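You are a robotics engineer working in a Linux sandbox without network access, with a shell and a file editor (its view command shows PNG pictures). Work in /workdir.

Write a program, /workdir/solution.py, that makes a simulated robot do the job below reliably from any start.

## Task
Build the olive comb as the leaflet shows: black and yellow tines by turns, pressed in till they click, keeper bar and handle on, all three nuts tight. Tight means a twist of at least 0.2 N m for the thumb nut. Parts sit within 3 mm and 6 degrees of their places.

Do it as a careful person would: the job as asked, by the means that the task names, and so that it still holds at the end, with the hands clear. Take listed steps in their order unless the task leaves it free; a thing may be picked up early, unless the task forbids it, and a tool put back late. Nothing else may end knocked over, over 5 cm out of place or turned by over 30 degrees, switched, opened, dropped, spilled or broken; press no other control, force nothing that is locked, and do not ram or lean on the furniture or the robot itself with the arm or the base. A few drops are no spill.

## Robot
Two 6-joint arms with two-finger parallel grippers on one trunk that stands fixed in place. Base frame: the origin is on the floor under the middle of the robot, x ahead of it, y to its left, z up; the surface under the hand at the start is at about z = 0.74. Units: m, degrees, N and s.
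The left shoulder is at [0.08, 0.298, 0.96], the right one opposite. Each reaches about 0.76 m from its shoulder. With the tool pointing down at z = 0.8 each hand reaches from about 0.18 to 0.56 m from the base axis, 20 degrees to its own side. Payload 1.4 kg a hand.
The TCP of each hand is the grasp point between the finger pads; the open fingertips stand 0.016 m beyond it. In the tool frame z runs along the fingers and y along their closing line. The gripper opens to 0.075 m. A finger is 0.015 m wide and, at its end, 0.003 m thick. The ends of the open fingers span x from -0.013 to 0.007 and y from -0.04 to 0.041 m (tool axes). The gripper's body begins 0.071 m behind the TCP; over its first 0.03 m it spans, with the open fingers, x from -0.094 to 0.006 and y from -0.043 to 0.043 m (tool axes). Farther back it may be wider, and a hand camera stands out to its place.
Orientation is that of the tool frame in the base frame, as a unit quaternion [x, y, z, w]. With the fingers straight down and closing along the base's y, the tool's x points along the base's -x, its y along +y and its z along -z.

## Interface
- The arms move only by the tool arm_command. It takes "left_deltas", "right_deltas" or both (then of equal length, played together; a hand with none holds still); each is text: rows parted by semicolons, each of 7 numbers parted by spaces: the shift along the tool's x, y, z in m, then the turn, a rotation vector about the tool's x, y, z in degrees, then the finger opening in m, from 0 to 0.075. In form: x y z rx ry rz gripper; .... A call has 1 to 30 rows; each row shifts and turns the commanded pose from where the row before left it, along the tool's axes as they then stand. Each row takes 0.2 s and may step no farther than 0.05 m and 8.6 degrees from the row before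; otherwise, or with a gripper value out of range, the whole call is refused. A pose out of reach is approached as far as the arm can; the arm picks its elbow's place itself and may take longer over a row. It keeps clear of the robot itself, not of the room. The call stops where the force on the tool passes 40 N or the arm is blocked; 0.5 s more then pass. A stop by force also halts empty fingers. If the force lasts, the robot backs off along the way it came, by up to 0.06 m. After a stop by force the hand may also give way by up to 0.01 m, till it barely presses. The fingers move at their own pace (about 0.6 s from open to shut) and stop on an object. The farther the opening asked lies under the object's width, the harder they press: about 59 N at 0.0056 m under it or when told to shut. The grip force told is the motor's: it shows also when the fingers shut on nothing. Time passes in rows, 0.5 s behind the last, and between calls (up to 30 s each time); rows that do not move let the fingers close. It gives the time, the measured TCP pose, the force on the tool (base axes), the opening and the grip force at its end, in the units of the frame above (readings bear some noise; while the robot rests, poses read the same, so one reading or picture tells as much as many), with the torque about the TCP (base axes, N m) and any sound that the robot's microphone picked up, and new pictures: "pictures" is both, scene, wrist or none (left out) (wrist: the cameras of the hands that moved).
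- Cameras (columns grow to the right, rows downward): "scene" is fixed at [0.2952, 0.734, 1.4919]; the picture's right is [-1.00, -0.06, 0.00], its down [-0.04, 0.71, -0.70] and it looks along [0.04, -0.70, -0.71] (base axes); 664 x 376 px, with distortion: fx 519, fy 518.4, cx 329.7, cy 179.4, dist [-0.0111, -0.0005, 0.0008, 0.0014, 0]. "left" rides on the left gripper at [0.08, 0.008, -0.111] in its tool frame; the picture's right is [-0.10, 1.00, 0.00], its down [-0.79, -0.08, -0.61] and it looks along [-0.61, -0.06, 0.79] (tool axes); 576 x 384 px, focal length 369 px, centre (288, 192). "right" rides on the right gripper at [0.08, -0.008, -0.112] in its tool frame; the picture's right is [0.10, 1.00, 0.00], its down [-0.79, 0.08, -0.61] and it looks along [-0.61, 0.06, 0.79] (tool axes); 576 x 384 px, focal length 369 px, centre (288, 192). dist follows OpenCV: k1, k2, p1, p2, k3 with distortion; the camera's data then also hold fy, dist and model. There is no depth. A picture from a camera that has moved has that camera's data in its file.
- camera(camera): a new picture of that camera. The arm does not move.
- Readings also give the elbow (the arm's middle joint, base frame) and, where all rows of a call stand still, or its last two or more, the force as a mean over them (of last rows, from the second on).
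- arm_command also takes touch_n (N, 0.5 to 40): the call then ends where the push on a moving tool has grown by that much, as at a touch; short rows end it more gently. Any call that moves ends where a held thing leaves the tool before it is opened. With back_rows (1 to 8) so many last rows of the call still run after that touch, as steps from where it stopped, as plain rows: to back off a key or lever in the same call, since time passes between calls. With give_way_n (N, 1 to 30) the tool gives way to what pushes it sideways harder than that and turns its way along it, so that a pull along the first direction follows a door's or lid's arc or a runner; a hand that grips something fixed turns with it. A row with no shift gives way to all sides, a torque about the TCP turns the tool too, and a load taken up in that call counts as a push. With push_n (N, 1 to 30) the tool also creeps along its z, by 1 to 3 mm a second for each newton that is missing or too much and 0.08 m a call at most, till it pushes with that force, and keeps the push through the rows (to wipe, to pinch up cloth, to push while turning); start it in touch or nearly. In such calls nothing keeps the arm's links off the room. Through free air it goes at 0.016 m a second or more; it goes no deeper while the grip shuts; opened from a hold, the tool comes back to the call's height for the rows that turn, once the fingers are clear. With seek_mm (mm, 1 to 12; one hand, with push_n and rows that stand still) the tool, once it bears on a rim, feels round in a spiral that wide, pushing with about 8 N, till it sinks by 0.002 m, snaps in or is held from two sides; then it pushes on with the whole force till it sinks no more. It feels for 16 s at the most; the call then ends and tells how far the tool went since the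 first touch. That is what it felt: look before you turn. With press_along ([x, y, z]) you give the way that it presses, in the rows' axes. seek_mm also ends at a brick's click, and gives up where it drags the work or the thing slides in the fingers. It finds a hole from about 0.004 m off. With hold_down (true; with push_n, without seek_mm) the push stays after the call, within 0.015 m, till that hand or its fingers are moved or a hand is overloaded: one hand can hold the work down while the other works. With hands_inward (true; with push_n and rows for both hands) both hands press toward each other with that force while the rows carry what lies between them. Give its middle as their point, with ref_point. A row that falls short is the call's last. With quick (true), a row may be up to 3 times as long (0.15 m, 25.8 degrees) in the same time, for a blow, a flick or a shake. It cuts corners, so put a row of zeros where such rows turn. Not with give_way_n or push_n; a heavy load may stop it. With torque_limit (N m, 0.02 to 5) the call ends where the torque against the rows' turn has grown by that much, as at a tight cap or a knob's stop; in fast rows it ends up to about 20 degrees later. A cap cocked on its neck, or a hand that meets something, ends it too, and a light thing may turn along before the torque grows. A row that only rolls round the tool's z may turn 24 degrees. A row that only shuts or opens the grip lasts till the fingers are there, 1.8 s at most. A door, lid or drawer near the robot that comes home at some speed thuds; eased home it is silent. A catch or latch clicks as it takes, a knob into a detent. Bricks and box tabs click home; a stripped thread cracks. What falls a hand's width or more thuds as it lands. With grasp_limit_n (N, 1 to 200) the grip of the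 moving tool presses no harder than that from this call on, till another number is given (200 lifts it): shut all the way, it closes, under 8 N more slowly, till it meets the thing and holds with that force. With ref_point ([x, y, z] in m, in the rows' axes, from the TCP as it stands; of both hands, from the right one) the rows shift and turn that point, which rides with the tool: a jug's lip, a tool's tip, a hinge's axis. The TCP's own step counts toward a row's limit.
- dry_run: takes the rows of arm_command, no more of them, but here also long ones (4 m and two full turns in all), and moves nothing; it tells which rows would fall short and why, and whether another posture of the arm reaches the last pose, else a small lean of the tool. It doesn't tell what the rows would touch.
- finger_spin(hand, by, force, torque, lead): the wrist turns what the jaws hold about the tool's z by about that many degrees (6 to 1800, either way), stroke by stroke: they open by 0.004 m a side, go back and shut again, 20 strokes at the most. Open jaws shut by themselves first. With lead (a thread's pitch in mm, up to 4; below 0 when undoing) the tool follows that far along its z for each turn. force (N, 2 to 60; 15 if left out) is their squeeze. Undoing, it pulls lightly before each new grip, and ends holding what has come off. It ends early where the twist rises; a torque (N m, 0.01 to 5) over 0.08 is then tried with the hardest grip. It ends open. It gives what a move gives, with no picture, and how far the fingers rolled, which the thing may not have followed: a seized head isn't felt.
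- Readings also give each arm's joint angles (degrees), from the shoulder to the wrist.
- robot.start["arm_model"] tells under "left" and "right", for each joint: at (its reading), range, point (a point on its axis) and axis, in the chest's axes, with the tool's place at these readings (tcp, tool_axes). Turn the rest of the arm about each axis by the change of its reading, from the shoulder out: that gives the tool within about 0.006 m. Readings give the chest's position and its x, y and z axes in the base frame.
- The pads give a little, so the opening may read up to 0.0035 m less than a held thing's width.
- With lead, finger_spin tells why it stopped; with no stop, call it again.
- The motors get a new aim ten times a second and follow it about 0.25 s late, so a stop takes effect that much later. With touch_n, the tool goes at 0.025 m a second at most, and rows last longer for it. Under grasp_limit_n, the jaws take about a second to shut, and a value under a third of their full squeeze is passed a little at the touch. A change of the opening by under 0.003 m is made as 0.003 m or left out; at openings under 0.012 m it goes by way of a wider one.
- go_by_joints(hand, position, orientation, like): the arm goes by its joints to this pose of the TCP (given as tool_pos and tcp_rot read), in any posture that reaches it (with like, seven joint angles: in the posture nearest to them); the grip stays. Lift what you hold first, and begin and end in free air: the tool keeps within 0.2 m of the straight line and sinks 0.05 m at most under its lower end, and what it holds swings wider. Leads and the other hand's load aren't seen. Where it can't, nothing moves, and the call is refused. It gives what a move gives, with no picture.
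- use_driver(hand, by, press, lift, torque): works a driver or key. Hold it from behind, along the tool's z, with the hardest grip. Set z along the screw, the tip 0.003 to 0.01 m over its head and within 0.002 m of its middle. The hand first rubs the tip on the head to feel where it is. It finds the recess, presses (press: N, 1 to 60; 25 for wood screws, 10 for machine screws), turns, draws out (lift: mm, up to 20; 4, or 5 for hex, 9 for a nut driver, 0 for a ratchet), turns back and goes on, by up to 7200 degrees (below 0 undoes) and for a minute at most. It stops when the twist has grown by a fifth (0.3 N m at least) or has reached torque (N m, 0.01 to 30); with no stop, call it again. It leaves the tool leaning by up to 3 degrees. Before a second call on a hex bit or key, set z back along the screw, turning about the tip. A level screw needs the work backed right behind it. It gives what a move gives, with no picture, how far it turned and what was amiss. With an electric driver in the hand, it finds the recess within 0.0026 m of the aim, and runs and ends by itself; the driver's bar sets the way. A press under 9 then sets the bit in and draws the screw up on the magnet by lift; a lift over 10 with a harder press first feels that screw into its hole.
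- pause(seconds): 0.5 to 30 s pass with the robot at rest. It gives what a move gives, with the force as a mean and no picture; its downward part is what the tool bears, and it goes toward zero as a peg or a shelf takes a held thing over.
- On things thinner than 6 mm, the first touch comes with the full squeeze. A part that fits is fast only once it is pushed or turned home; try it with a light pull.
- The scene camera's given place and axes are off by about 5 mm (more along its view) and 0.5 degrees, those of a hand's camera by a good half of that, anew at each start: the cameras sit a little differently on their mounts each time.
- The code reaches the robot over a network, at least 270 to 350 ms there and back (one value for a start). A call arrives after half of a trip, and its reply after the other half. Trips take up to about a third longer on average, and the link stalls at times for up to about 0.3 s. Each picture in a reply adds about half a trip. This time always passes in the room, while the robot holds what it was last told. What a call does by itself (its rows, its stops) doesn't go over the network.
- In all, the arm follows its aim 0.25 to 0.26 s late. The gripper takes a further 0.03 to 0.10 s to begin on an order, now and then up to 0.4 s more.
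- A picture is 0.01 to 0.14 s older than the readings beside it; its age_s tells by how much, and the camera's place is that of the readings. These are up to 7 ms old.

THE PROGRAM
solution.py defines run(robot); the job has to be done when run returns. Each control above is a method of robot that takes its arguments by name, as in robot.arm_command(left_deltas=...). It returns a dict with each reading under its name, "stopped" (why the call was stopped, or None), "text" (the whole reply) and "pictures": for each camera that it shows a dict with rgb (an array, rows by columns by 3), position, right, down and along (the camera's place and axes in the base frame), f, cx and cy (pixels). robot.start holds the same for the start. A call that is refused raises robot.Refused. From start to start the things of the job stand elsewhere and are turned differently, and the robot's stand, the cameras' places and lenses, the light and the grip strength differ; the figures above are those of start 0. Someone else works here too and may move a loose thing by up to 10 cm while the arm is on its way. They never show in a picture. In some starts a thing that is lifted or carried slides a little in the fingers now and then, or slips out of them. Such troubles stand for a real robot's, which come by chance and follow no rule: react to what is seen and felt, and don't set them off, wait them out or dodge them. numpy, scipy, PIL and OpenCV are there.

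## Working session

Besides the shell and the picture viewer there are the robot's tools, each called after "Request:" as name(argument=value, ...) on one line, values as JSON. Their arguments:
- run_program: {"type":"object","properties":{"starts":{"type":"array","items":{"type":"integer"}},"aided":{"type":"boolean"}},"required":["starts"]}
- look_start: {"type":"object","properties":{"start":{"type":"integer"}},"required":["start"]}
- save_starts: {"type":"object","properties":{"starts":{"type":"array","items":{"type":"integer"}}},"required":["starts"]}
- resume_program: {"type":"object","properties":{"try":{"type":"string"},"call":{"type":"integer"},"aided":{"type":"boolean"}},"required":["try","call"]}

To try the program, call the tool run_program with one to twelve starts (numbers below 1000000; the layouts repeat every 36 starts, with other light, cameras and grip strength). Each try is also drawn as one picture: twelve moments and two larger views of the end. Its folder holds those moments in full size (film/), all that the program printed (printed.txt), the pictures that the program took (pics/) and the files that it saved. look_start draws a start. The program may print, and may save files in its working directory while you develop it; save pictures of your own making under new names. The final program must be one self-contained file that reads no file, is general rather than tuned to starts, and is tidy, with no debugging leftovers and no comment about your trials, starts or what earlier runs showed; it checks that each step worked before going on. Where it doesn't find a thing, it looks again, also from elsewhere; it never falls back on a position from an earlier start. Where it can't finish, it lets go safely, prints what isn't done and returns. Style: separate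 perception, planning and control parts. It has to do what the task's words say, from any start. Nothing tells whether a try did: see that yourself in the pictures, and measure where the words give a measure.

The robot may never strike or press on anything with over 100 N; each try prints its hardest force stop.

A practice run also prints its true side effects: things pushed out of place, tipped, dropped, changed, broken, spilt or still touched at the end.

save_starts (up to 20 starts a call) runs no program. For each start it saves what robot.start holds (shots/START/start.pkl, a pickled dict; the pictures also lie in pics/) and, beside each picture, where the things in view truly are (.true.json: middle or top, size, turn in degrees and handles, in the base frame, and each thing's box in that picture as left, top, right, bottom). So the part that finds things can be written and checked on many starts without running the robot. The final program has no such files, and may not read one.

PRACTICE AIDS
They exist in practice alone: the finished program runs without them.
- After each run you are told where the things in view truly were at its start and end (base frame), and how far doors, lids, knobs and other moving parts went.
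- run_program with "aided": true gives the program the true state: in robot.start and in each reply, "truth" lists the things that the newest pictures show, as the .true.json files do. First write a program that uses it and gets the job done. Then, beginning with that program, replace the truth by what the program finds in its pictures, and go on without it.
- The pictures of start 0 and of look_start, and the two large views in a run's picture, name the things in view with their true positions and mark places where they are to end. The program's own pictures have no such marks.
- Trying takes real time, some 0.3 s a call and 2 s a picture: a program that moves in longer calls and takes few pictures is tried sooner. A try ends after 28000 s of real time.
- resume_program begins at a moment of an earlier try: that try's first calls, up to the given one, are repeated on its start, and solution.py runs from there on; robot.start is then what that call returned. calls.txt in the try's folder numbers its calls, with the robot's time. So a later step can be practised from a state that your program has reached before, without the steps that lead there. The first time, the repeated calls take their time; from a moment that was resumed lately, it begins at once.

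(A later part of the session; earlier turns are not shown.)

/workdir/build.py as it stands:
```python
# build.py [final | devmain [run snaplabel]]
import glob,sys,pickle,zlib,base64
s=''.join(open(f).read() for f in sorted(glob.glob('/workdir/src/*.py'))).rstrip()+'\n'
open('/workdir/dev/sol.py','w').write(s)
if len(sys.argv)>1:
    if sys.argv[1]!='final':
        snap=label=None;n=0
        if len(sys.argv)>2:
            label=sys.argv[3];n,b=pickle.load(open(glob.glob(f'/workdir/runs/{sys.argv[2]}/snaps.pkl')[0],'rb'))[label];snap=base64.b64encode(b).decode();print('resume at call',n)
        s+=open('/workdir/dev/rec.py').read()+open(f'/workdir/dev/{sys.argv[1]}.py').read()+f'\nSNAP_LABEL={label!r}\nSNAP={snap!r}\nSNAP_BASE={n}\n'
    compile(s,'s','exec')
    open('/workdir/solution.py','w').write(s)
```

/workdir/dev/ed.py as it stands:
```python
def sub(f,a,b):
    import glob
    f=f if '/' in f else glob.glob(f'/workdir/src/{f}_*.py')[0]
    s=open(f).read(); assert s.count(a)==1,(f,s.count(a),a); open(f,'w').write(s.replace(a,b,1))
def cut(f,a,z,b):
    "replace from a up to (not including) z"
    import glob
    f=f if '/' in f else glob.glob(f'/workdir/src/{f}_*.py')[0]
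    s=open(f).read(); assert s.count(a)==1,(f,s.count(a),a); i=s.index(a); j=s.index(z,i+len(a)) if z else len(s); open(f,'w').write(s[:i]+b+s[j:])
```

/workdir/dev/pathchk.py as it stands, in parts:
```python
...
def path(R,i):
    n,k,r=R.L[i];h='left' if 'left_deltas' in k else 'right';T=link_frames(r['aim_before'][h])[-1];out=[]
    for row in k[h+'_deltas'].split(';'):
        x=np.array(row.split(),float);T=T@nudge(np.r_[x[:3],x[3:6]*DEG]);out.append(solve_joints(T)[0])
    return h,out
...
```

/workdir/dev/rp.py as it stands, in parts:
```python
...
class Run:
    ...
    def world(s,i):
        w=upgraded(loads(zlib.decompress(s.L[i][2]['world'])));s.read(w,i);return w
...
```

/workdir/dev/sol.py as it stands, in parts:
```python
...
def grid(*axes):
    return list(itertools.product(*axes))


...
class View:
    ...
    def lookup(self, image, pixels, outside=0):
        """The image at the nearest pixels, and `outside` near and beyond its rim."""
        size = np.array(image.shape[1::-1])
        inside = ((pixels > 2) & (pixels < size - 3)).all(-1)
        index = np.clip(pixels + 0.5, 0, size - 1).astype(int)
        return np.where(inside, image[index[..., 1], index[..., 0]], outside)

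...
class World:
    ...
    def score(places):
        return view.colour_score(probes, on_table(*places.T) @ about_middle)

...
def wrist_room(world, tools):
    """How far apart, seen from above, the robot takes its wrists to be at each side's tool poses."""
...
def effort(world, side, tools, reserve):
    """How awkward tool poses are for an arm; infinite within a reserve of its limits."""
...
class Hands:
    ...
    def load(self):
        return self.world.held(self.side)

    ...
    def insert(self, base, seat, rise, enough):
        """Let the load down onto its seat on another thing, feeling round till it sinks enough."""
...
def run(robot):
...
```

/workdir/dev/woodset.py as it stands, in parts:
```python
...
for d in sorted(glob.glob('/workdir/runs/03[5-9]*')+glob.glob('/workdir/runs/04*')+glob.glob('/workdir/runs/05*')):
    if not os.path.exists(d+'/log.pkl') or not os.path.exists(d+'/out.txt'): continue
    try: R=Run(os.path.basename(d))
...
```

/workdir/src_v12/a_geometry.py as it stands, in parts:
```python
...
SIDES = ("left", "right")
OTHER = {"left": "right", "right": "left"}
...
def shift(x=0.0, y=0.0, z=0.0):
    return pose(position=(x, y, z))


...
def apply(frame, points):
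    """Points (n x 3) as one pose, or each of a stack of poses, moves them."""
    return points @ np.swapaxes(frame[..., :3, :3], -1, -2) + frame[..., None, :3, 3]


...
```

Request:
run_program(starts=[5042,5045,5048,5051,5054,5057,5060,5063,5066,5069,5072,5166])

```text
start 5042: the program ran to its end; ended at 2395 s after 1016 calls; force stops 0; side effects: none; picture: runs/057_start5042/film.png
truly, at the start (base frame, m): comb head middle [0.483, -0.196, 0.767], turned -165.0 degrees; keeper bar middle [0.329, -0.482, 0.746], turned -82.0 degrees; comb handle middle [0.478, -0.445, 0.753], turned 27.0 degrees; long tine middle [0.576, 0.188, 0.794], turned -103.0 degrees; long tine middle [0.568, 0.153, 0.794], turned -103.0 degrees; long tine middle [0.56, 0.118, 0.794], turned -103.0 degrees; long tine middle [0.552, 0.082, 0.794], turned -103.0 degrees; long tine middle [0.544, 0.047, 0.794], turned -103.0 degrees; long tine middle [0.536, 0.012, 0.794], turned -103.0 degrees; short tine middle [0.525, 0.181, 0.783], turned -103.0 degrees; short tine middle [0.517, 0.146, 0.783], turned -103.0 degrees; short tine middle [0.509, 0.111, 0.783], turned -103.0 degrees; short tine middle [0.501, 0.076, 0.783], turned -103.0 degrees; short tine middle [0.493, 0.041, 0.783], turned -103.0 degrees; thumb nut middle [0.501, -0.61, 0.748], turned 87.0 degrees; thumb nut middle [0.61, -0.649, 0.748], turned -40.0 degrees
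truly, at the end (base frame, m): comb head middle [0.397, -0.06, 0.767], turned -71.0 degrees; keeper bar middle [0.43, -0.05, 0.774], turned 109.0 degrees; comb handle middle [0.306, -0.091, 0.753], turned -72.0 degrees; long tine middle [0.397, 0.046, 0.803], turned -56.0 degrees; thumb nut middle [0.476, -0.184, 0.789], turned -9.0 degrees; thumb nut middle [0.383, 0.086, 0.789], turned 129.0 degrees; thumb nut middle [0.371, -0.069, 0.767], turned -8.0 degrees
The comb is built. Twists on its nuts, as read at the wrist: 0.59, 0.53, 0.55 N m.

start 5045: the program ran to its end; ended at 2465 s after 1045 calls; force stops 0; side effects: none; picture: runs/057_start5045/film.png
truly, at the start (base frame, m): comb head middle [0.493, 0.245, 0.767], turned 94.0 degrees; keeper bar middle [0.323, -0.163, 0.746], turned -83.0 degrees; comb handle middle [0.46, -0.239, 0.753], turned -9.0 degrees; long tine middle [0.315, 0.3, 0.794], turned -88.0 degrees; long tine middle [0.316, 0.264, 0.794], turned -88.0 degrees; long tine middle [0.317, 0.228, 0.794], turned -88.0 degrees; long tine middle [0.319, 0.192, 0.794], turned -88.0 degrees; long tine middle [0.32, 0.156, 0.794], turned -88.0 degrees; long tine middle [0.322, 0.12, 0.794], turned -88.0 degrees; short tine middle [0.267, 0.28, 0.783], turned -88.0 degrees; short tine middle [0.269, 0.244, 0.783], turned -88.0 degrees; short tine middle [0.27, 0.208, 0.783], turned -88.0 degrees; short tine middle [0.272, 0.172, 0.783], turned -88.0 degrees; short tine middle [0.273, 0.136, 0.783], turned -88.0 degrees; thumb nut middle [0.546, -0.225, 0.748], turned -86.0 degrees; thumb nut middle [0.641, -0.281, 0.748], turned 53.0 degrees
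truly, at the end (base frame, m): comb head middle [0.356, -0.088, 0.767], turned 108.0 degrees; keeper bar middle [0.323, -0.098, 0.774], turned -71.0 degrees; comb handle middle [0.446, -0.059, 0.753], turned 108.0 degrees; long tine middle [0.317, -0.08, 0.803], turned -87.0 degrees; long tine middle [0.342, -0.156, 0.803], turned -27.0 degrees; long tine middle [0.355, -0.194, 0.803], turned -147.0 degrees; long tine middle [0.33, -0.118, 0.803], turned -71.0 degrees; long tine middle [0.304, -0.042, 0.803], turned -72.0 degrees; long tine middle [0.292, -0.004, 0.803], turned 34.0 degrees; short tine middle [0.323, -0.099, 0.792], turned 3.0 degrees; short tine middle [0.349, -0.175, 0.792], turned -11.0 degrees; short tine middle [0.336, -0.137, 0.792], turned -72.0 degrees; short tine middle [0.311, -0.061, 0.792], turned -72.0 degrees; short tine middle [0.298, -0.023, 0.792], turned 4.0 degrees; thumb nut middle [0.278, 0.037, 0.789], turned -25.0 degrees; thumb nut middle [0.369, -0.234, 0.789], turned -6.0 degrees
The comb is built. Twists on its nuts, as read at the wrist: 0.37, 0.53, 0.75 N m.

start 5048: the program ran to its end; ended at 2936 s after 1181 calls; force stops 0; side effects: none; picture: runs/057_start5048/film.png
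truly, at the start (base frame, m): comb head middle [0.625, 0.048, 0.767], turned -89.0 degrees; keeper bar middle [0.425, -0.12, 0.746], turned -86.0 degrees; comb handle middle [0.499, -0.199, 0.753], turned 10.0 degrees; long tine middle [0.457, 0.351, 0.794], turned -79.0 degrees; long tine middle [0.464, 0.315, 0.794], turned -79.0 degrees; long tine middle [0.47, 0.28, 0.794], turned -79.0 degrees; long tine middle [0.477, 0.244, 0.794], turned -79.0 degrees; long tine middle [0.483, 0.209, 0.794], turned -79.0 degrees; long tine middle [0.49, 0.174, 0.794], turned -79.0 degrees; short tine middle [0.413, 0.324, 0.783], turned -79.0 degrees; short tine middle [0.42, 0.289, 0.783], turned -79.0 degrees; short tine middle [0.426, 0.253, 0.783], turned -79.0 degrees; short tine middle [0.433, 0.218, 0.783], turned -79.0 degrees; short tine middle [0.439, 0.183, 0.783], turned -79.0 degrees; thumb nut middle [0.702, -0.263, 0.748], turned 51.0 degrees; thumb nut middle [0.593, -0.358, 0.748], turned -52.0 degrees
truly, at the end (base frame, m): comb head middle [0.517, -0.343, 0.767], turned -61.0 degrees; keeper bar middle [0.547, -0.326, 0.774], turned -61.0 degrees; comb handle middle [0.433, -0.387, 0.753], turned -63.0 degrees; long tine middle [0.556, -0.344, 0.803], turned -136.0 degrees; long tine middle [0.537, -0.309, 0.803], turned -151.0 degrees; long tine middle [0.518, -0.274, 0.803], turned -151.0 degrees; long tine middle [0.499, -0.239, 0.803], turned 74.0 degrees; thumb nut middle [0.616, -0.452, 0.789], turned -69.0 degrees; thumb nut middle [0.478, -0.201, 0.789], turned -142.0 degrees; thumb nut middle [0.492, -0.356, 0.767], turned 153.0 degrees; tine board middle [0.448, 0.258, 0.748], turned -79.0 degrees
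The comb is built. Twists on its nuts, as read at the wrist: 0.60, 0.77, 0.61 N m.

start 5051: the program did not end by itself; ended at 154 s after 65 calls; force stops 0; side effects: none; picture: runs/057_start5051/film.png
truly, at the start (base frame, m): comb head middle [0.423, -0.053, 0.767], turned -100.0 degrees; keeper bar middle [0.239, -0.279, 0.746], turned -103.0 degrees; comb handle middle [0.339, -0.355, 0.753], turned 169.0 degrees; long tine middle [0.497, 0.35, 0.794], turned -119.0 degrees; long tine middle [0.48, 0.318, 0.794], turned -119.0 degrees; long tine middle [0.462, 0.287, 0.794], turned -119.0 degrees; long tine middle [0.444, 0.255, 0.794], turned -119.0 degrees; long tine middle [0.427, 0.224, 0.794], turned -119.0 degrees; long tine middle [0.409, 0.193, 0.794], turned -119.0 degrees; short tine middle [0.447, 0.357, 0.783], turned -119.0 degrees; short tine middle [0.429, 0.326, 0.783], turned -119.0 degrees; short tine middle [0.411, 0.295, 0.783], turned -119.0 degrees; short tine middle [0.394, 0.263, 0.783], turned -119.0 degrees; short tine middle [0.376, 0.232, 0.783], turned -119.0 degrees; thumb nut middle [0.514, -0.32, 0.748], turned 20.0 degrees; thumb nut middle [0.536, -0.395, 0.748], turned 138.0 degrees
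truly, at the end (base frame, m): comb head middle [0.423, -0.053, 0.767], turned -100.0 degrees; keeper bar middle [0.239, -0.279, 0.746], turned -103.0 degrees; comb handle middle [0.339, -0.355, 0.753], turned 169.0 degrees; long tine middle [0.497, 0.35, 0.794], turned -119.0 degrees; long tine middle [0.48, 0.318, 0.794], turned -119.0 degrees; long tine middle [0.462, 0.287, 0.794], turned -119.0 degrees; long tine middle [0.444, 0.255, 0.794], turned -119.0 degrees; long tine middle [0.427, 0.224, 0.794], turned -119.0 degrees; long tine middle [0.409, 0.193, 0.794], turned -119.0 degrees; short tine middle [0.447, 0.357, 0.783], turned -119.0 degrees; short tine middle [0.429, 0.326, 0.783], turned -119.0 degrees; short tine middle [0.411, 0.295, 0.783], turned -119.0 degrees; short tine middle [0.394, 0.263, 0.783], turned -119.0 degrees; short tine middle [0.376, 0.232, 0.783], turned -119.0 degrees; thumb nut middle [0.514, -0.32, 0.748], turned 20.0 degrees; thumb nut middle [0.536, -0.395, 0.748], turned 138.0 degrees

start 5054: the program ran to its end; ended at 2875 s after 1228 calls; force stops 0; side effects: none; picture: runs/057_start5054/film.png
truly, at the start (base frame, m): comb head middle [0.649, -0.112, 0.767], turned -90.0 degrees; keeper bar middle [0.426, -0.465, 0.746], turned -96.0 degrees; comb handle middle [0.602, -0.421, 0.753], turned 24.0 degrees; long tine middle [0.496, 0.16, 0.794], turned -86.0 degrees; long tine middle [0.498, 0.124, 0.794], turned -86.0 degrees; long tine middle [0.501, 0.088, 0.794], turned -86.0 degrees; long tine middle [0.503, 0.052, 0.794], turned -86.0 degrees; long tine middle [0.505, 0.016, 0.794], turned -86.0 degrees; long tine middle [0.507, -0.02, 0.794], turned -86.0 degrees; short tine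 middle [0.449, 0.138, 0.783], turned -86.0 degrees; short tine middle [0.451, 0.103, 0.783], turned -86.0 degrees; short tine middle [0.454, 0.067, 0.783], turned -86.0 degrees; short tine middle [0.456, 0.031, 0.783], turned -86.0 degrees; short tine middle [0.458, -0.005, 0.783], turned -86.0 degrees; thumb nut middle [0.732, -0.407, 0.748], turned 128.0 degrees; thumb nut middle [0.693, -0.504, 0.748], turned -96.0 degrees
truly, at the end (base frame, m): comb head middle [0.516, -0.345, 0.767], turned -31.0 degrees; keeper bar middle [0.535, -0.315, 0.774], turned -31.0 degrees; comb handle middle [0.469, -0.427, 0.753], turned -30.0 degrees; long tine middle [0.62, -0.367, 0.803], turned -76.0 degrees; long tine middle [0.585, -0.346, 0.803], turned -62.0 degrees; long tine middle [0.551, -0.326, 0.803], turned -61.0 degrees; long tine middle [0.516, -0.305, 0.803], turned -46.0 degrees; long tine middle [0.482, -0.285, 0.803], turned -46.0 degrees; long tine middle [0.448, -0.264, 0.803], turned 31.0 degrees; short tine middle [0.602, -0.356, 0.792], turned -91.0 degrees; short tine middle [0.568, -0.336, 0.792], turned -76.0 degrees; short tine middle [0.534, -0.315, 0.792], turned -76.0 degrees; short tine middle [0.499, -0.295, 0.792], turned -60.0 degrees; short tine middle [0.465, -0.274, 0.792], turned -46.0 degrees; thumb nut middle [0.656, -0.389, 0.789], turned 42.0 degrees; thumb nut middle [0.411, -0.242, 0.789], turned 133.0 degrees
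The comb is built. Twists on its nuts, as read at the wrist: 0.58, 0.58, 0.57 N m.

start 5057: the program ran to its end; ended at 2378 s after 1036 calls; force stops 0; side effects: none; picture: runs/057_start5057/film.png
truly, at the start (base frame, m): comb head middle [0.536, 0.082, 0.767], turned -93.0 degrees; keeper bar middle [0.273, -0.256, 0.746], turned -90.0 degrees; comb handle middle [0.397, -0.169, 0.753], turned -21.0 degrees; long tine middle [0.367, 0.3, 0.794], turned -70.0 degrees; long tine middle [0.379, 0.266, 0.794], turned -70.0 degrees; long tine middle [0.392, 0.232, 0.794], turned -70.0 degrees; long tine middle [0.404, 0.199, 0.794], turned -70.0 degrees; long tine middle [0.416, 0.165, 0.794], turned -70.0 degrees; long tine middle [0.429, 0.131, 0.794], turned -70.0 degrees; short tine middle [0.328, 0.267, 0.783], turned -70.0 degrees; short tine middle [0.34, 0.233, 0.783], turned -70.0 degrees; short tine middle [0.353, 0.199, 0.783], turned -70.0 degrees; short tine middle [0.365, 0.165, 0.783], turned -70.0 degrees; short tine middle [0.378, 0.131, 0.783], turned -70.0 degrees; thumb nut middle [0.53, -0.214, 0.748], turned -75.0 degrees; thumb nut middle [0.435, -0.346, 0.748], turned -69.0 degrees
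truly, at the end (base frame, m): comb head middle [0.456, 0.032, 0.767], turned -92.0 degrees; keeper bar middle [0.491, 0.03, 0.774], turned 88.0 degrees; comb handle middle [0.361, 0.035, 0.753], turned -91.0 degrees; long tine middle [0.487, -0.069, 0.803], turned -76.0 degrees; long tine middle [0.489, -0.029, 0.803], turned -167.0 degrees; long tine middle [0.49, 0.011, 0.803], turned 178.0 degrees; long tine middle [0.491, 0.051, 0.803], turned -31.0 degrees; long tine middle [0.493, 0.091, 0.803], turned -31.0 degrees; long tine middle [0.494, 0.131, 0.803], turned 28.0 degrees; short tine middle [0.488, -0.049, 0.792], turned -48.0 degrees; short tine middle [0.489, -0.009, 0.792], turned -92.0 degrees; short tine middle [0.491, 0.031, 0.792], turned -32.0 degrees; short tine middle [0.492, 0.071, 0.792], turned -77.0 degrees; short tine middle [0.493, 0.111, 0.792], turned -32.0 degrees; thumb nut middle [0.486, -0.112, 0.789], turned -174.0 degrees; thumb nut middle [0.429, 0.033, 0.767], turned -8.0 degrees
The comb is built. Twists on its nuts, as read at the wrist: 0.53, 0.52, 0.43 N m.

start 5060: the program ran to its end; ended at 2623 s after 1201 calls; force stops 0; side effects: none; picture: runs/057_start5060/film.png
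truly, at the start (base frame, m): comb head middle [0.634, -0.019, 0.767], turned -86.0 degrees; keeper bar middle [0.387, -0.301, 0.746], turned -77.0 degrees; comb handle middle [0.483, -0.203, 0.753], turned -6.0 degrees; long tine middle [0.496, 0.373, 0.794], turned -109.0 degrees; long tine middle [0.484, 0.339, 0.794], turned -109.0 degrees; long tine middle [0.473, 0.305, 0.794], turned -109.0 degrees; long tine middle [0.461, 0.271, 0.794], turned -109.0 degrees; long tine middle [0.449, 0.237, 0.794], turned -109.0 degrees; long tine middle [0.438, 0.203, 0.794], turned -109.0 degrees; short tine middle [0.445, 0.371, 0.783], turned -109.0 degrees; short tine middle [0.433, 0.337, 0.783], turned -109.0 degrees; short tine middle [0.421, 0.303, 0.783], turned -109.0 degrees; short tine middle [0.41, 0.269, 0.783], turned -109.0 degrees; short tine middle [0.398, 0.235, 0.783], turned -109.0 degrees; thumb nut middle [0.597, -0.267, 0.748], turned 1.0 degrees; thumb nut middle [0.613, -0.327, 0.748], turned 144.0 degrees
truly, at the end (base frame, m): comb head middle [0.456, -0.107, 0.767], turned -32.0 degrees; keeper bar middle [0.474, -0.078, 0.774], turned 148.0 degrees; comb handle middle [0.408, -0.189, 0.753], turned -31.0 degrees; long tine middle [0.559, -0.131, 0.803], turned -62.0 degrees; long tine middle [0.457, -0.068, 0.803], turned -138.0 degrees; long tine middle [0.423, -0.047, 0.803], turned -136.0 degrees; long tine middle [0.389, -0.026, 0.803], turned 89.0 degrees; thumb nut middle [0.596, -0.154, 0.789], turned 123.0 degrees; thumb nut middle [0.353, -0.003, 0.789], turned -155.0 degrees; thumb nut middle [0.442, -0.131, 0.767], turned -173.0 degrees; tine board middle [0.443, 0.296, 0.748], turned -109.0 degrees
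The comb is built. Twists on its nuts, as read at the wrist: 0.48, 0.54, 0.49 N m.

start 5063: the program ran to its end; ended at 2654 s after 1118 calls; force stops 0; side effects: none; picture: runs/057_start5063/film.png
truly, at the start (base frame, m): comb head middle [0.641, -0.003, 0.767], turned 93.0 degrees; keeper bar middle [0.461, -0.255, 0.746], turned -92.0 degrees; comb handle middle [0.534, -0.274, 0.753], turned 6.0 degrees; long tine middle [0.466, 0.276, 0.794], turned -77.0 degrees; long tine middle [0.474, 0.241, 0.794], turned -77.0 degrees; long tine middle [0.482, 0.206, 0.794], turned -77.0 degrees; long tine middle [0.49, 0.171, 0.794], turned -77.0 degrees; long tine middle [0.498, 0.136, 0.794], turned -77.0 degrees; long tine middle [0.506, 0.101, 0.794], turned -77.0 degrees; short tine middle [0.423, 0.248, 0.783], turned -77.0 degrees; short tine middle [0.431, 0.213, 0.783], turned -77.0 degrees; short tine middle [0.439, 0.178, 0.783], turned -77.0 degrees; short tine middle [0.447, 0.143, 0.783], turned -77.0 degrees; short tine middle [0.456, 0.108, 0.783], turned -77.0 degrees; thumb nut middle [0.68, -0.233, 0.748], turned 49.0 degrees; thumb nut middle [0.645, -0.293, 0.748], turned -92.0 degrees
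truly, at the end (base frame, m): comb head middle [0.504, -0.122, 0.767], turned -44.0 degrees; keeper bar middle [0.527, -0.097, 0.774], turned -44.0 degrees; comb handle middle [0.439, -0.191, 0.753], turned -43.0 degrees; long tine middle [0.6, -0.166, 0.803], turned -149.0 degrees; long tine middle [0.571, -0.139, 0.803], turned 47.0 degrees; long tine middle [0.542, -0.111, 0.803], turned 47.0 degrees; long tine middle [0.513, -0.083, 0.803], turned 107.0 degrees; long tine middle [0.484, -0.056, 0.803], turned 105.0 degrees; long tine middle [0.455, -0.028, 0.803], turned 122.0 degrees; short tine middle [0.585, -0.152, 0.792], turned 90.0 degrees; short tine middle [0.556, -0.125, 0.792], turned 77.0 degrees; short tine middle [0.527, -0.097, 0.792], turned 77.0 degrees; short tine middle [0.499, -0.07, 0.792], turned 119.0 degrees; short tine middle [0.47, -0.042, 0.792], turned 122.0 degrees; thumb nut middle [0.631, -0.196, 0.789], turned -129.0 degrees; thumb nut middle [0.424, 0.002, 0.789], turned -167.0 degrees
The comb is built. Twists on its nuts, as read at the wrist: 0.43, 0.65, 0.72 N m.

start 5066: the program ran to its end; ended at 3049 s after 1305 calls; force stops 0; side effects: none; picture: runs/057_start5066/film.png
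truly, at the start (base frame, m): comb head middle [0.555, 0.036, 0.767], turned -92.0 degrees; keeper bar middle [0.36, -0.223, 0.746], turned 84.0 degrees; comb handle middle [0.503, -0.222, 0.753], turned -127.0 degrees; long tine middle [0.395, 0.342, 0.794], turned -79.0 degrees; long tine middle [0.402, 0.307, 0.794], turned -79.0 degrees; long tine middle [0.409, 0.271, 0.794], turned -79.0 degrees; long tine middle [0.415, 0.236, 0.794], turned -79.0 degrees; long tine middle [0.422, 0.201, 0.794], turned -79.0 degrees; long tine middle [0.429, 0.165, 0.794], turned -79.0 degrees; short tine middle [0.351, 0.315, 0.783], turned -79.0 degrees; short tine middle [0.358, 0.28, 0.783], turned -79.0 degrees; short tine middle [0.365, 0.244, 0.783], turned -79.0 degrees; short tine middle [0.372, 0.209, 0.783], turned -79.0 degrees; short tine middle [0.379, 0.174, 0.783], turned -79.0 degrees; thumb nut middle [0.772, -0.157, 0.748], turned 81.0 degrees; thumb nut middle [0.695, -0.149, 0.748], turned -40.0 degrees
truly, at the end (base frame, m): comb head middle [0.426, -0.072, 0.767], turned -71.0 degrees; keeper bar middle [0.458, -0.062, 0.774], turned 109.0 degrees; comb handle middle [0.335, -0.104, 0.753], turned -71.0 degrees; long tine middle [0.491, -0.156, 0.803], turned -71.0 degrees; long tine middle [0.478, -0.118, 0.803], turned -72.0 degrees; long tine middle [0.465, -0.08, 0.803], turned -146.0 degrees; long tine middle [0.452, -0.042, 0.803], turned -162.0 degrees; long tine middle [0.439, -0.005, 0.803], turned -12.0 degrees; long tine middle [0.426, 0.033, 0.803], turned 49.0 degrees; short tine middle [0.484, -0.137, 0.792], turned -101.0 degrees; short tine middle [0.471, -0.099, 0.792], turned -86.0 degrees; short tine middle [0.459, -0.061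, 0.792], turned -86.0 degrees; short tine middle [0.446, -0.024, 0.792], turned -87.0 degrees; short tine middle [0.433, 0.014, 0.792], turned -102.0 degrees; thumb nut middle [0.413, 0.074, 0.789], turned 63.0 degrees; thumb nut middle [0.505, -0.197, 0.789], turned 80.0 degrees
The comb is built. Twists on its nuts, as read at the wrist: 0.49, 0.48, 0.47 N m.

start 5069: the program ran to its end; ended at 2406 s after 1007 calls; force stops 0; side effects: none; picture: runs/057_start5069/film.png
truly, at the start (base frame, m): comb head middle [0.564, 0.105, 0.767], turned -83.0 degrees; keeper bar middle [0.34, -0.167, 0.746], turned -77.0 degrees; comb handle middle [0.467, -0.281, 0.753], turned 36.0 degrees; long tine middle [0.396, 0.439, 0.794], turned -96.0 degrees; long tine middle [0.392, 0.403, 0.794], turned -96.0 degrees; long tine middle [0.389, 0.368, 0.794], turned -96.0 degrees; long tine middle [0.385, 0.332, 0.794], turned -96.0 degrees; long tine middle [0.382, 0.296, 0.794], turned -96.0 degrees; long tine middle [0.378, 0.26, 0.794], turned -96.0 degrees; short tine middle [0.346, 0.426, 0.783], turned -96.0 degrees; short tine middle [0.343, 0.39, 0.783], turned -96.0 degrees; short tine middle [0.339, 0.354, 0.783], turned -96.0 degrees; short tine middle [0.336, 0.318, 0.783], turned -96.0 degrees; short tine middle [0.332, 0.283, 0.783], turned -96.0 degrees; thumb nut middle [0.459, -0.118, 0.748], turned -144.0 degrees; thumb nut middle [0.713, -0.195, 0.748], turned 120.0 degrees
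truly, at the end (base frame, m): comb head middle [0.428, 0.086, 0.767], turned -104.0 degrees; keeper bar middle [0.462, 0.078, 0.774], turned -104.0 degrees; comb handle middle [0.336, 0.109, 0.753], turned -103.0 degrees; long tine middle [0.437, -0.019, 0.803], turned 153.0 degrees; long tine middle [0.447, 0.02, 0.803], turned 153.0 degrees; long tine middle [0.456, 0.059, 0.803], turned -121.0 degrees; long tine middle [0.466, 0.098, 0.803], turned -120.0 degrees; long tine middle [0.476, 0.136, 0.803], turned -118.0 degrees; long tine middle [0.485, 0.175, 0.803], turned 16.0 degrees; short tine middle [0.442, 0.001, 0.792], turned -149.0 degrees; short tine middle [0.451, 0.039, 0.792], turned -134.0 degrees; short tine middle [0.461, 0.078, 0.792], turned -149.0 degrees; short tine middle [0.471, 0.117, 0.792], turned -149.0 degrees; short tine middle [0.481, 0.156, 0.792], turned -105.0 degrees; thumb nut middle [0.427, -0.061, 0.789], turned -126.0 degrees; thumb nut middle [0.496, 0.217, 0.789], turned -160.0 degrees
The comb is built. Twists on its nuts, as read at the wrist: 0.51, 0.48, 0.37 N m.

start 5072: the program ran to its end; ended at 2725 s after 1193 calls; force stops 0; side effects: none; picture: runs/057_start5072/film.png
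truly, at the start (base frame, m): comb head middle [0.741, -0.056, 0.767], turned -87.0 degrees; keeper bar middle [0.44, -0.349, 0.746], turned -78.0 degrees; comb handle middle [0.568, -0.184, 0.753], turned 28.0 degrees; long tine middle [0.517, 0.247, 0.794], turned -85.0 degrees; long tine middle [0.52, 0.211, 0.794], turned -85.0 degrees; long tine middle [0.524, 0.175, 0.794], turned -85.0 degrees; long tine middle [0.527, 0.139, 0.794], turned -85.0 degrees; long tine middle [0.531, 0.103, 0.794], turned -85.0 degrees; long tine middle [0.534, 0.068, 0.794], turned -85.0 degrees; short tine middle [0.471, 0.224, 0.783], turned -85.0 degrees; short tine middle [0.474, 0.188, 0.783], turned -85.0 degrees; short tine middle [0.478, 0.153, 0.783], turned -85.0 degrees; short tine middle [0.481, 0.117, 0.783], turned -85.0 degrees; short tine middle [0.485, 0.081, 0.783], turned -85.0 degrees; thumb nut middle [0.662, -0.292, 0.748], turned -93.0 degrees; thumb nut middle [0.673, -0.422, 0.748], turned 115.0 degrees
truly, at the end (base frame, m): comb head middle [0.504, -0.147, 0.767], turned -43.0 degrees; keeper bar middle [0.527, -0.122, 0.774], turned -43.0 degrees; comb handle middle [0.441, -0.218, 0.753], turned -42.0 degrees; long tine middle [0.601, -0.19, 0.803], turned 152.0 degrees; long tine middle [0.572, -0.163, 0.803], turned 47.0 degrees; long tine middle [0.542, -0.136, 0.803], turned 48.0 degrees; long tine middle [0.513, -0.109, 0.803], turned 48.0 degrees; long tine middle [0.484, -0.082, 0.803], turned 47.0 degrees; long tine middle [0.454, -0.055, 0.803], turned 108.0 degrees; short tine middle [0.586, -0.177, 0.792], turned 107.0 degrees; short tine middle [0.557, -0.15, 0.792], turned 93.0 degrees; short tine middle [0.528, -0.122, 0.792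], turned 78.0 degrees; short tine middle [0.498, -0.095, 0.792], turned 78.0 degrees; short tine middle [0.469, -0.068, 0.792], turned 121.0 degrees; thumb nut middle [0.633, -0.22, 0.789], turned 103.0 degrees; thumb nut middle [0.423, -0.025, 0.789], turned -8.0 degrees
The comb is built. Twists on its nuts, as read at the wrist: 0.61, 0.48, 0.60 N m.

start 5166: the program ran to its end; ended at 2998 s after 1282 calls; force stops 0; side effects: none; picture: runs/057_start5166/film.png
truly, at the start (base frame, m): comb head middle [0.68, 0.13, 0.767], turned 95.0 degrees; keeper bar middle [0.423, -0.311, 0.746], turned 92.0 degrees; comb handle middle [0.605, -0.188, 0.753], turned 3.0 degrees; long tine middle [0.567, 0.23, 0.794], turned -124.0 degrees; long tine middle [0.547, 0.2, 0.794], turned -124.0 degrees; long tine middle [0.528, 0.17, 0.794], turned -124.0 degrees; long tine middle [0.508, 0.14, 0.794], turned -124.0 degrees; long tine middle [0.488, 0.11, 0.794], turned -124.0 degrees; long tine middle [0.468, 0.08, 0.794], turned -124.0 degrees; short tine middle [0.517, 0.241, 0.783], turned -124.0 degrees; short tine middle [0.498, 0.211, 0.783], turned -124.0 degrees; short tine middle [0.478, 0.181, 0.783], turned -124.0 degrees; short tine middle [0.458, 0.151, 0.783], turned -124.0 degrees; short tine middle [0.438, 0.121, 0.783], turned -124.0 degrees; thumb nut middle [0.532, -0.193, 0.748], turned -74.0 degrees; thumb nut middle [0.714, -0.31, 0.748], turned -15.0 degrees
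truly, at the end (base frame, m): comb head middle [0.485, -0.362, 0.767], turned -53.0 degrees; keeper bar middle [0.511, -0.34, 0.774], turned -53.0 degrees; comb handle middle [0.41, -0.42, 0.753], turned -51.0 degrees; long tine middle [0.5, -0.325, 0.803], turned -173.0 degrees; long tine middle [0.452, -0.261, 0.803], turned -143.0 degrees; long tine middle [0.476, -0.293, 0.803], turned -143.0 degrees; long tine middle [0.524, -0.357, 0.803], turned -143.0 degrees; long tine middle [0.548, -0.389, 0.803], turned -144.0 degrees; long tine middle [0.572, -0.421, 0.803], turned 142.0 degrees; short tine middle [0.488, -0.309, 0.792], turned -143.0 degrees; short tine middle [0.464, -0.277, 0.792], turned -98.0 degrees; short tine middle [0.512, -0.341, 0.792], turned -83.0 degrees; short tine middle [0.536, -0.373, 0.792], turned -83.0 degrees; short tine middle [0.56, -0.405, 0.792], turned -129.0 degrees; thumb nut middle [0.598, -0.455, 0.789], turned 140.0 degrees; thumb nut middle [0.426, -0.227, 0.789], turned -106.0 degrees
The comb is built. Twists on its nuts, as read at the wrist: 0.58, 0.49, 0.49 N m.
```

```bash
cd /workdir; ls -la runs/057_start5051 runs/057_start5051/pics | head -60; cat runs/057_start5051/printed.txt; cut -c1-130 runs/057_start5051/calls.txt | tail -70; free -m; dmesg 2>/dev/null | tail -5; cat /sys/fs/cgroup/memory.max /sys/fs/cgroup/memory.events /sys/fs/cgroup/memory.peak 2>/dev/null
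```

```text
runs/057_start5051:
total 1636
drwxr-xr-x   4 agent agent    4096 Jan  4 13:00 .
drwxr-xr-x 193 agent agent    4096 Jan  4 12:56 ..
-rw-r--r--   1 agent agent    1283 Jan  1  1970 calls.txt
drwxr-xr-x   2 agent agent    4096 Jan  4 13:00 film
-rw-r--r--   1 agent agent 1523753 Jan  1  1970 film.png
drwxr-xr-x   2 agent agent    4096 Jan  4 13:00 pics
-rw-r--r--   1 agent agent       0 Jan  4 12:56 printed.txt
-rw-r--r--   1 agent agent  126495 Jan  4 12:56 solution.py

runs/057_start5051/pics:
total 12556
drwxr-xr-x 2 agent agent   4096 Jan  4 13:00 .
drwxr-xr-x 4 agent agent   4096 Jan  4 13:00 ..
-rw-r--r-- 1 agent agent    198 Jan  1  1970 000_left.json
-rw-r--r-- 1 agent agent 336310 Jan  1  1970 000_left.png
-rw-r--r-- 1 agent agent    198 Jan  1  1970 000_right.json
-rw-r--r-- 1 agent agent 360533 Jan  1  1970 000_right.png
-rw-r--r-- 1 agent agent    278 Jan  1  1970 000_scene.json
-rw-r--r-- 1 agent agent 416473 Jan  1  1970 000_scene.png
-rw-r--r-- 1 agent agent    199 Jan  1  1970 002_left.json
-rw-r--r-- 1 agent agent 348163 Jan  1  1970 002_left.png
-rw-r--r-- 1 agent agent    198 Jan  1  1970 006_right.json
-rw-r--r-- 1 agent agent 363602 Jan  1  1970 006_right.png
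-rw-r--r-- 1 agent agent    278 Jan  1  1970 009_scene.json
-rw-r--r-- 1 agent agent 417404 Jan  1  1970 009_scene.png
-rw-r--r-- 1 agent agent    200 Jan  1  1970 012_right.json
-rw-r--r-- 1 agent agent 388326 Jan  1  1970 012_right.png
-rw-r--r-- 1 agent agent    199 Jan  1  1970 015_right.json
-rw-r--r-- 1 agent agent 378443 Jan  1  1970 015_right.png
-rw-r--r-- 1 agent agent    198 Jan  1  1970 018_right.json
-rw-r--r-- 1 agent agent 372673 Jan  1  1970 018_right.png
-rw-r--r-- 1 agent agent    201 Jan  1  1970 020_right.json
-rw-r--r-- 1 agent agent 362434 Jan  1  1970 020_right.png
-rw-r--r-- 1 agent agent    199 Jan  1  1970 023_right.json
-rw-r--r-- 1 agent agent 389747 Jan  1  1970 023_right.png
-rw-r--r-- 1 agent agent    198 Jan  1  1970 025_right.json
-rw-r--r-- 1 agent agent 352832 Jan  1  1970 025_right.png
-rw-r--r-- 1 agent agent    198 Jan  1  1970 028_right.json
-rw-r--r-- 1 agent agent 346347 Jan  1  1970 028_right.png
-rw-r--r-- 1 agent agent    200 Jan  1  1970 030_right.json
-rw-r--r-- 1 agent agent 356144 Jan  1  1970 030_right.png
-rw-r--r-- 1 agent agent    200 Jan  1  1970 033_right.json
-rw-r--r-- 1 agent agent 402271 Jan  1  1970 033_right.png
-rw-r--r-- 1 agent agent    199 Jan  1  1970 035_right.json
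-rw-r--r-- 1 agent agent 408415 Jan  1  1970 035_right.png
-rw-r--r-- 1 agent agent    277 Jan  1  1970 038_scene.json
-rw-r--r-- 1 agent agent 417709 Jan  1  1970 038_scene.png
-rw-r--r-- 1 agent agent    199 Jan  1  1970 040_right.json
-rw-r--r-- 1 agent agent 400265 Jan  1  1970 040_right.png
-rw-r--r-- 1 agent agent    198 Jan  1  1970 043_right.json
-rw-r--r-- 1 agent agent 377219 Jan  1  1970 043_right.png
-rw-r--r-- 1 agent agent    201 Jan  1  1970 045_right.json
-rw-r--r-- 1 agent agent 348933 Jan  1  1970 045_right.png
-rw-r--r-- 1 agent agent    199 Jan  1  1970 048_right.json
-rw-r--r-- 1 agent agent 355731 Jan  1  1970 048_right.png
-rw-r--r-- 1 agent agent    198 Jan  1  1970 050_right.json
-rw-r--r-- 1 agent agent 354204 Jan  1  1970 050_right.png
-rw-r--r-- 1 agent agent    278 Jan  1  1970 053_scene.json
1 2.9 s arm_command
2 3.2 s camera
3 6.9 s arm_command
4 9.1 s arm_command
5 9.4 s camera
6 13.2 s arm_command
7 13.5 s camera
8 21.2 s arm_command
9 21.5 s camera
10 26.6 s arm_command
11 26.9 s camera
12 31.8 s arm_command
13 32.1 s camera
14 36.5 s arm_command
15 36.8 s camera
16 40.0 s arm_command
17 40.3 s camera
18 43.2 s arm_command
19 43.5 s camera
20 46.8 s arm_command
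21 47.1 s camera
22 49.9 s arm_command
23 50.2 s camera
24 56.1 s arm_command
25 56.4 s camera
26 58.6 s arm_command
27 58.9 s camera
28 64.3 s arm_command
29 64.6 s camera
30 68.9 s arm_command
31 69.2 s camera
32 74.6 s arm_command
33 74.9 s camera
34 78.7 s arm_command
35 79.0 s camera
36 85.8 s arm_command
37 86.2 s camera
38 87.7 s arm_command
39 88.0 s camera
40 93.0 s arm_command
41 93.3 s camera
42 99.0 s arm_command
43 99.3 s camera
44 100.8 s arm_command
45 101.1 s camera
46 104.4 s arm_command
47 104.7 s camera
48 108.2 s arm_command
49 108.5 s camera
50 113.5 s arm_command
51 116.3 s arm_command
52 116.6 s camera
53 121.6 s arm_command
54 121.9 s camera
55 127.2 s arm_command
56 127.5 s camera
57 132.4 s arm_command
58 132.8 s camera
59 136.7 s arm_command
60 137.0 s camera
61 142.0 s arm_command
62 142.3 s camera
63 148.4 s arm_command
64 153.1 s arm_command
65 153.4 s camera
               total        used        free      shared  buff/cache   available
Mem:            3984         562        3222          13         447        3421
Swap:              0           0           0
```

```bash
cd /workdir && wc -l /tmp/stress.txt; grep -E "FAIL|CRASH|NOGRIP|NOFIT" /tmp/stress.txt | cut -c1-220; pgrep -af t_stress
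```

```text
110 /tmp/stress.txt
```

View /workdir/runs/057_start5051/film.png

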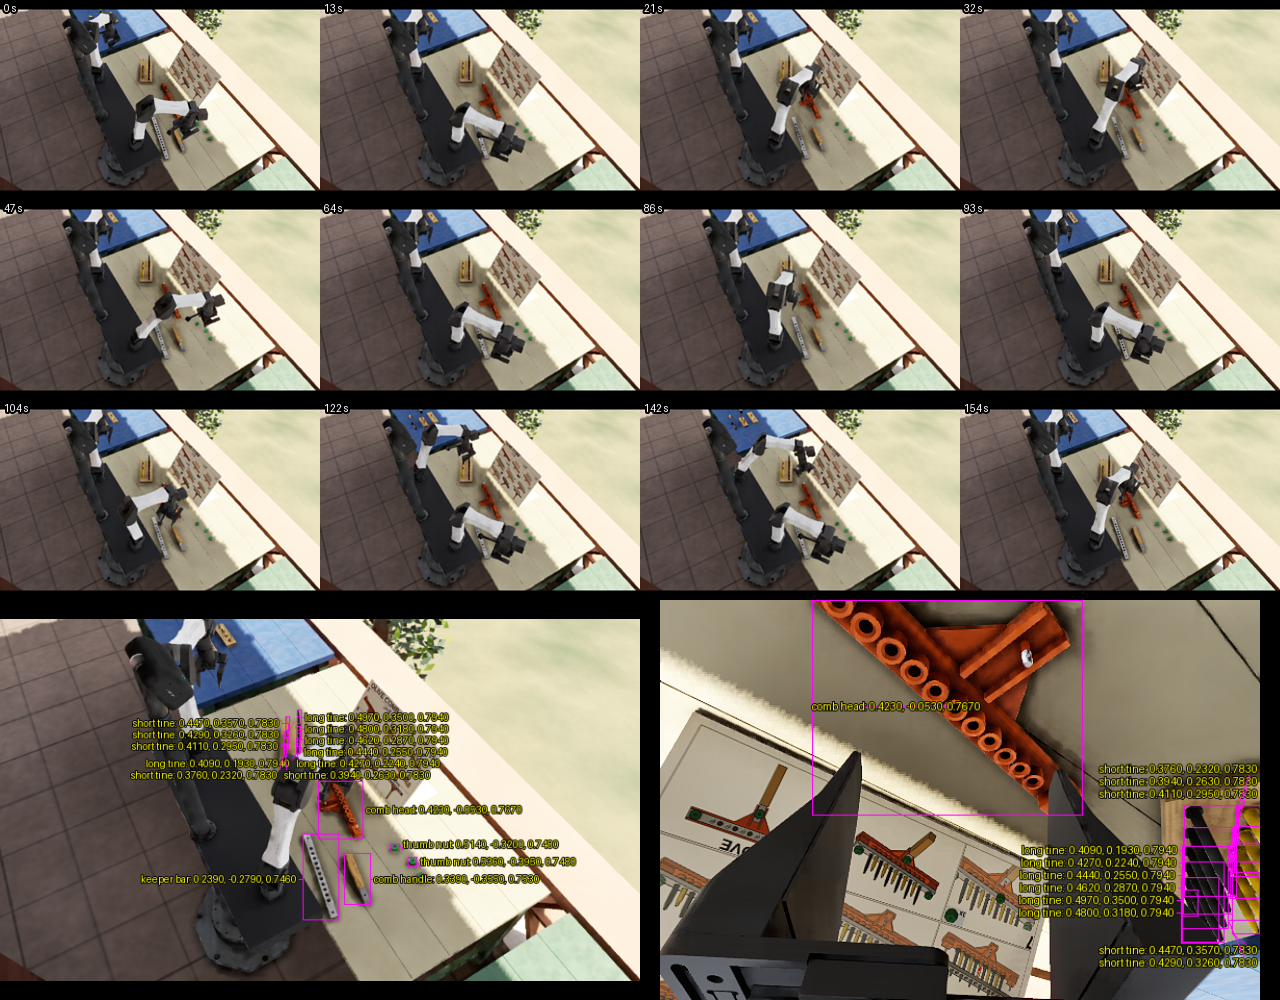

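```bash
cd /workdir && export OMP_NUM_THREADS=1 && python - <<'E'
import sys;sys.path.insert(0,'dev')
from ed import sub
sub('e','''    tools = places[:, None] @ grips.tools[free]
    own = (crowded + grips.costs[:, None] / 2)[free]
    for index, side in enumerate(SIDES):
        costs[:, index, free] = own + np.max([effort(world, side, shift(z=z) @ tools, reserve)
                                              for z in {0.0, rise}], 0)
''','''    own = (crowded + grips.costs[:, None] / 2)[free]
    reserve = np.broadcast_to(reserve, (len(places), 1))
    for some, (index, side) in grid(batches(places, 12 * len(own)), enumerate(SIDES)):
        tools = places[some, None] @ grips.tools[free]
        costs[some, index, free] = own + np.max(
            [effort(world, side, shift(z=z) @ tools, reserve[some]) for z in {0.0, rise}], 0)
''')
sub('e','''    apart = np.stack([wrist_room(world, {side: nuts[:, None, None] @ tools,
                                         OTHER[side]: posts[:, index, None, None]})
                      for index, side in enumerate(SIDES)], 1)
''','''    apart = np.moveaxis([[wrist_room(world, {side: nuts[:, None] @ turns,
                                             OTHER[side]: posts[:, index, None]}) for turns in tools]
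                         for index, side in enumerate(SIDES)], 2, 0)
''')
sub('e','''    return tree.query(apply(places, points)[..., :2], distance_upper_bound=0.08)[0].min(-1)
''','''    return np.min([tree.query(spots, distance_upper_bound=0.08)[0].min(-1)
                   for spots in from_above(places, points)], 0)
''')
sub('e','''    spots = apply(places, points)[..., :2]
    return np.maximum(world.table[0] - spots, spots - world.table[1]).max((-1, -2))
''','''    return np.max([np.maximum(world.table[0] - spots, spots - world.table[1]).max((-1, -2))
                   for spots in from_above(places, points)], 0)
''')
sub('e','''def gaps(world, names, places, points):
''','''def from_above(places, points):
    """The x and y of points at each of their places, batch by batch."""
    return (apply(places, points[some])[..., :2] for some in batches(points, places.size // 16))


def gaps(world, names, places, points):
''')
E
sed -n 28,62p src/a_geometry.py; sed -n 1,48p src/c_perception.py; sed -n 117,130p src/c_perception.py; grep -n "cache" src/*.py
```

```text
class Trouble(Exception):
    """A step did not work out."""


class Lost(Trouble):
    """A thing is not where it was taken to be."""

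    def __init__(self, name):
        super().__init__(f"the {name} is not where it was")
        self.name = name


# =============================================================================================
# Models: poses
# =============================================================================================

def pose(rotation=np.eye(3), position=(0, 0, 0)):
    out = np.eye(4)
    out[:3, :3], out[:3, 3] = rotation, position
    return out


def shift(x=0.0, y=0.0, z=0.0):
    return pose(position=(x, y, z))


def turn(x=0.0, y=0.0, z=0.0):
    """The pose that a rotation vector stands for."""
    return pose(cv2.Rodrigues(np.array([x, y, z], float))[0])


def nudge(six):
    """The pose of a shift and a rotation vector."""
# =============================================================================================
# Perception: pictures
# =============================================================================================

def ramp(values, low, high):
    return np.clip((values - low) / (high - low), 0, 1)


def sample(image, pixels):
    """The image at a two-dimensional array of pixel places."""
    pixels = pixels.astype(np.float32)
    return cv2.remap(image, pixels[..., 0], pixels[..., 1], cv2.INTER_LINEAR,
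                     borderMode=cv2.BORDER_REPLICATE)


class View:
    """One picture, with a map for each look, and masks of what the camera's own hand hides and of
    what hand and load cover."""

    def __init__(self, camera, picture):
        self.camera = camera
        self.focal = np.array([picture["f"], picture.get("fy", picture["f"])])
        self.centre = np.array([picture["cx"], picture["cy"]]) - 0.5
        rgb = np.asarray(picture["rgb"], np.float32)
        if picture.get("dist") is not None:
            lens = np.c_[np.diag([*self.focal, 1])[:, :2], [*self.centre, 1]]
            rgb = cv2.undistort(rgb, lens, np.asarray(picture["dist"], float))
        self.rgb = cv2.GaussianBlur(rgb, (0, 0), 0.6)
        self.hidden, self.covered = np.zeros((2, *rgb.shape[:2]), np.uint8)
        self.eye = self.colour = self.maps = None

    def pixels(self, points):
        """Where points, given in the camera's frame, show."""
        return points[..., :2] / np.maximum(points[..., 2:], 1e-3) * self.focal + self.centre

    def lookup(self, image, pixels, outside=0):
        """The image at the nearest pixels, and `outside` near and beyond its rim."""
        size = np.array(image.shape[1::-1])
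        inside = ((pixels > 2) & (pixels < size - 3)).all(-1)
        index = np.clip(pixels + 0.5, 0, size - 1).astype(int)
        return np.where(inside, image[index[..., 1], index[..., 0]], outside)

    def shows(self, pixels):
        return self.lookup(self.hidden, pixels, 1) == 0

    def paint(self, mask, polygon):
        cv2.fillPoly(mask, [self.pixels(polygon).clip(-5000, 5000).round().astype(np.int32)], 1)

        return (slope * (places[:, 1:] - 0.125)).sum(1) / slope.sum(1), found

    def colour_score(self, probes, poses):
        """How well the colours agree with a thing's probes, for each of its possible poses."""
        in_camera = (inverse(self.eye) @ poses).astype(np.float32)
        score = np.zeros(len(poses))
        for points, look, weight in probes:
            pixels = self.pixels(apply(in_camera, points.astype(np.float32)))
            doubt = 0.3 if weight > 0 else 0.1
            image = np.where(self.covered, doubt, self.maps[look])
            score += weight * self.lookup(image, pixels, doubt).mean(1)
        return score / sum(weight for _, _, weight in probes if weight > 0)


src/b_shapes.py:99:    @functools.cached_property
src/b_shapes.py:273:@functools.lru_cache(maxsize=None)
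```

```bash
cd /workdir && export OMP_NUM_THREADS=1 && grep -n "def grid" -B3 -A4 src/*.py && python - <<'E'
import sys,re;sys.path.insert(0,'dev')
from ed import sub
sub('a','''        self.name = name


# ====''','''        self.name = name


def batches(items, weight):
    """Slices that split the work on items of this many points each, which spares memory."""
    size = max(200000 // max(weight, 1), 1)
    return [slice(first, first + size) for first in range(0, len(items), size)]


# ====''')
sub('c','''            pixels = self.pixels(apply(in_camera, points.astype(np.float32)))
            doubt = 0.3 if weight > 0 else 0.1
            image = np.where(self.covered, doubt, self.maps[look])
            score += weight * self.lookup(image, pixels, doubt).mean(1)
''','''            doubt = 0.3 if weight > 0 else 0.1
            image = np.where(self.covered, doubt, self.maps[look])
            for some in batches(poses, len(points)):
                pixels = self.pixels(apply(in_camera[some], points.astype(np.float32)))
                score[some] += weight * self.lookup(image, pixels, doubt).mean(1)
''')
E
python build.py && cat > dev/replay.py <<'E'
# replay.py FILE RUN [calls]: feed a recorded run's replies to a program; compare its calls with the record
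import sys; sys.path.insert(0,'/workdir/dev')
import resource,time,importlib.util,pickle,glob,os,cv2,numpy as np,hashlib
rss=lambda:resource.getrusage(0).ru_maxrss//1024
d='/workdir/runs/'+sys.argv[2];L=pickle.load(open(d+'/log.pkl','rb'))
for _,_,r in L: r.pop('world',None)
files={c:sorted(glob.glob(f'{d}/pics/*_{c}.png'),key=lambda f:int(os.path.basename(f).split('_')[0]))[1:] for c in('left','right','scene')}
spec=importlib.util.spec_from_file_location('prog',sys.argv[1]);P=sys.modules['prog']=importlib.util.module_from_spec(spec);spec.loader.exec_module(P)
N=int(sys.argv[3]) if len(sys.argv)>3 else len(L)
class End(BaseException): pass
class R:
    start=L[0][2];i=0;worst=0;h=hashlib.md5()
    class Refused(Exception): pass
    def __getattr__(s,name):
        def f(**kw):
            s.i+=1
            if s.i>=N: raise End('end')
            n,k,r=L[s.i];s.h.update(repr(kw).encode())
            if n!=name or k.keys()!=kw.keys(): raise End('differs in kind')
            for key in k:
                if key.endswith('deltas'):
                    a,b=(np.array(x[key].replace(';',' ').split(),float) for x in(k,kw))
                    if a.shape!=b.shape: raise End('differs in rows')
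                    s.worst=max(s.worst,abs(a-b).max())
            if r.get('pictures'): r={**r,'pictures':{c:{**p,'rgb':cv2.imread(files[c].pop(0))[...,::-1]} for c,p in r['pictures'].items()}}
            return r
        return f
r=R();print('loaded',rss())
try: P.run(r)
except End as e: print(e)
print(sys.argv[1],'calls',r.i,'of',len(L)-1,'worst',r.worst,r.h.hexdigest(),'rss',rss(),'cpu %.0f'%time.process_time())
E
(python dev/replay.py final_v12.py 056_start5094 140 > /tmp/a.txt 2>&1 &); python dev/replay.py dev/sol.py 056_start5094 140; sleep 6; cat /tmp/a.txt
```

```text
src/b_shapes.py-178-    return Solid(circle(x, y, z0, r0), circle(x, y, z1, r1), look)
src/b_shapes.py-179-
src/b_shapes.py-180-
src/b_shapes.py:181:def grid(*axes):
src/b_shapes.py-182-    return list(itertools.product(*axes))
src/b_shapes.py-183-
src/b_shapes.py-184-
src/b_shapes.py-185-def head_shape():
loaded 140
differs in rows
dev/sol.py calls 94 of 1219 worst 0 1649068e3d7a07688eb2adb28adf7afd rss 254 cpu 61
loaded 140
differs in rows
final_v12.py calls 94 of 1219 worst 0 1649068e3d7a07688eb2adb28adf7afd rss 834 cpu 64
```

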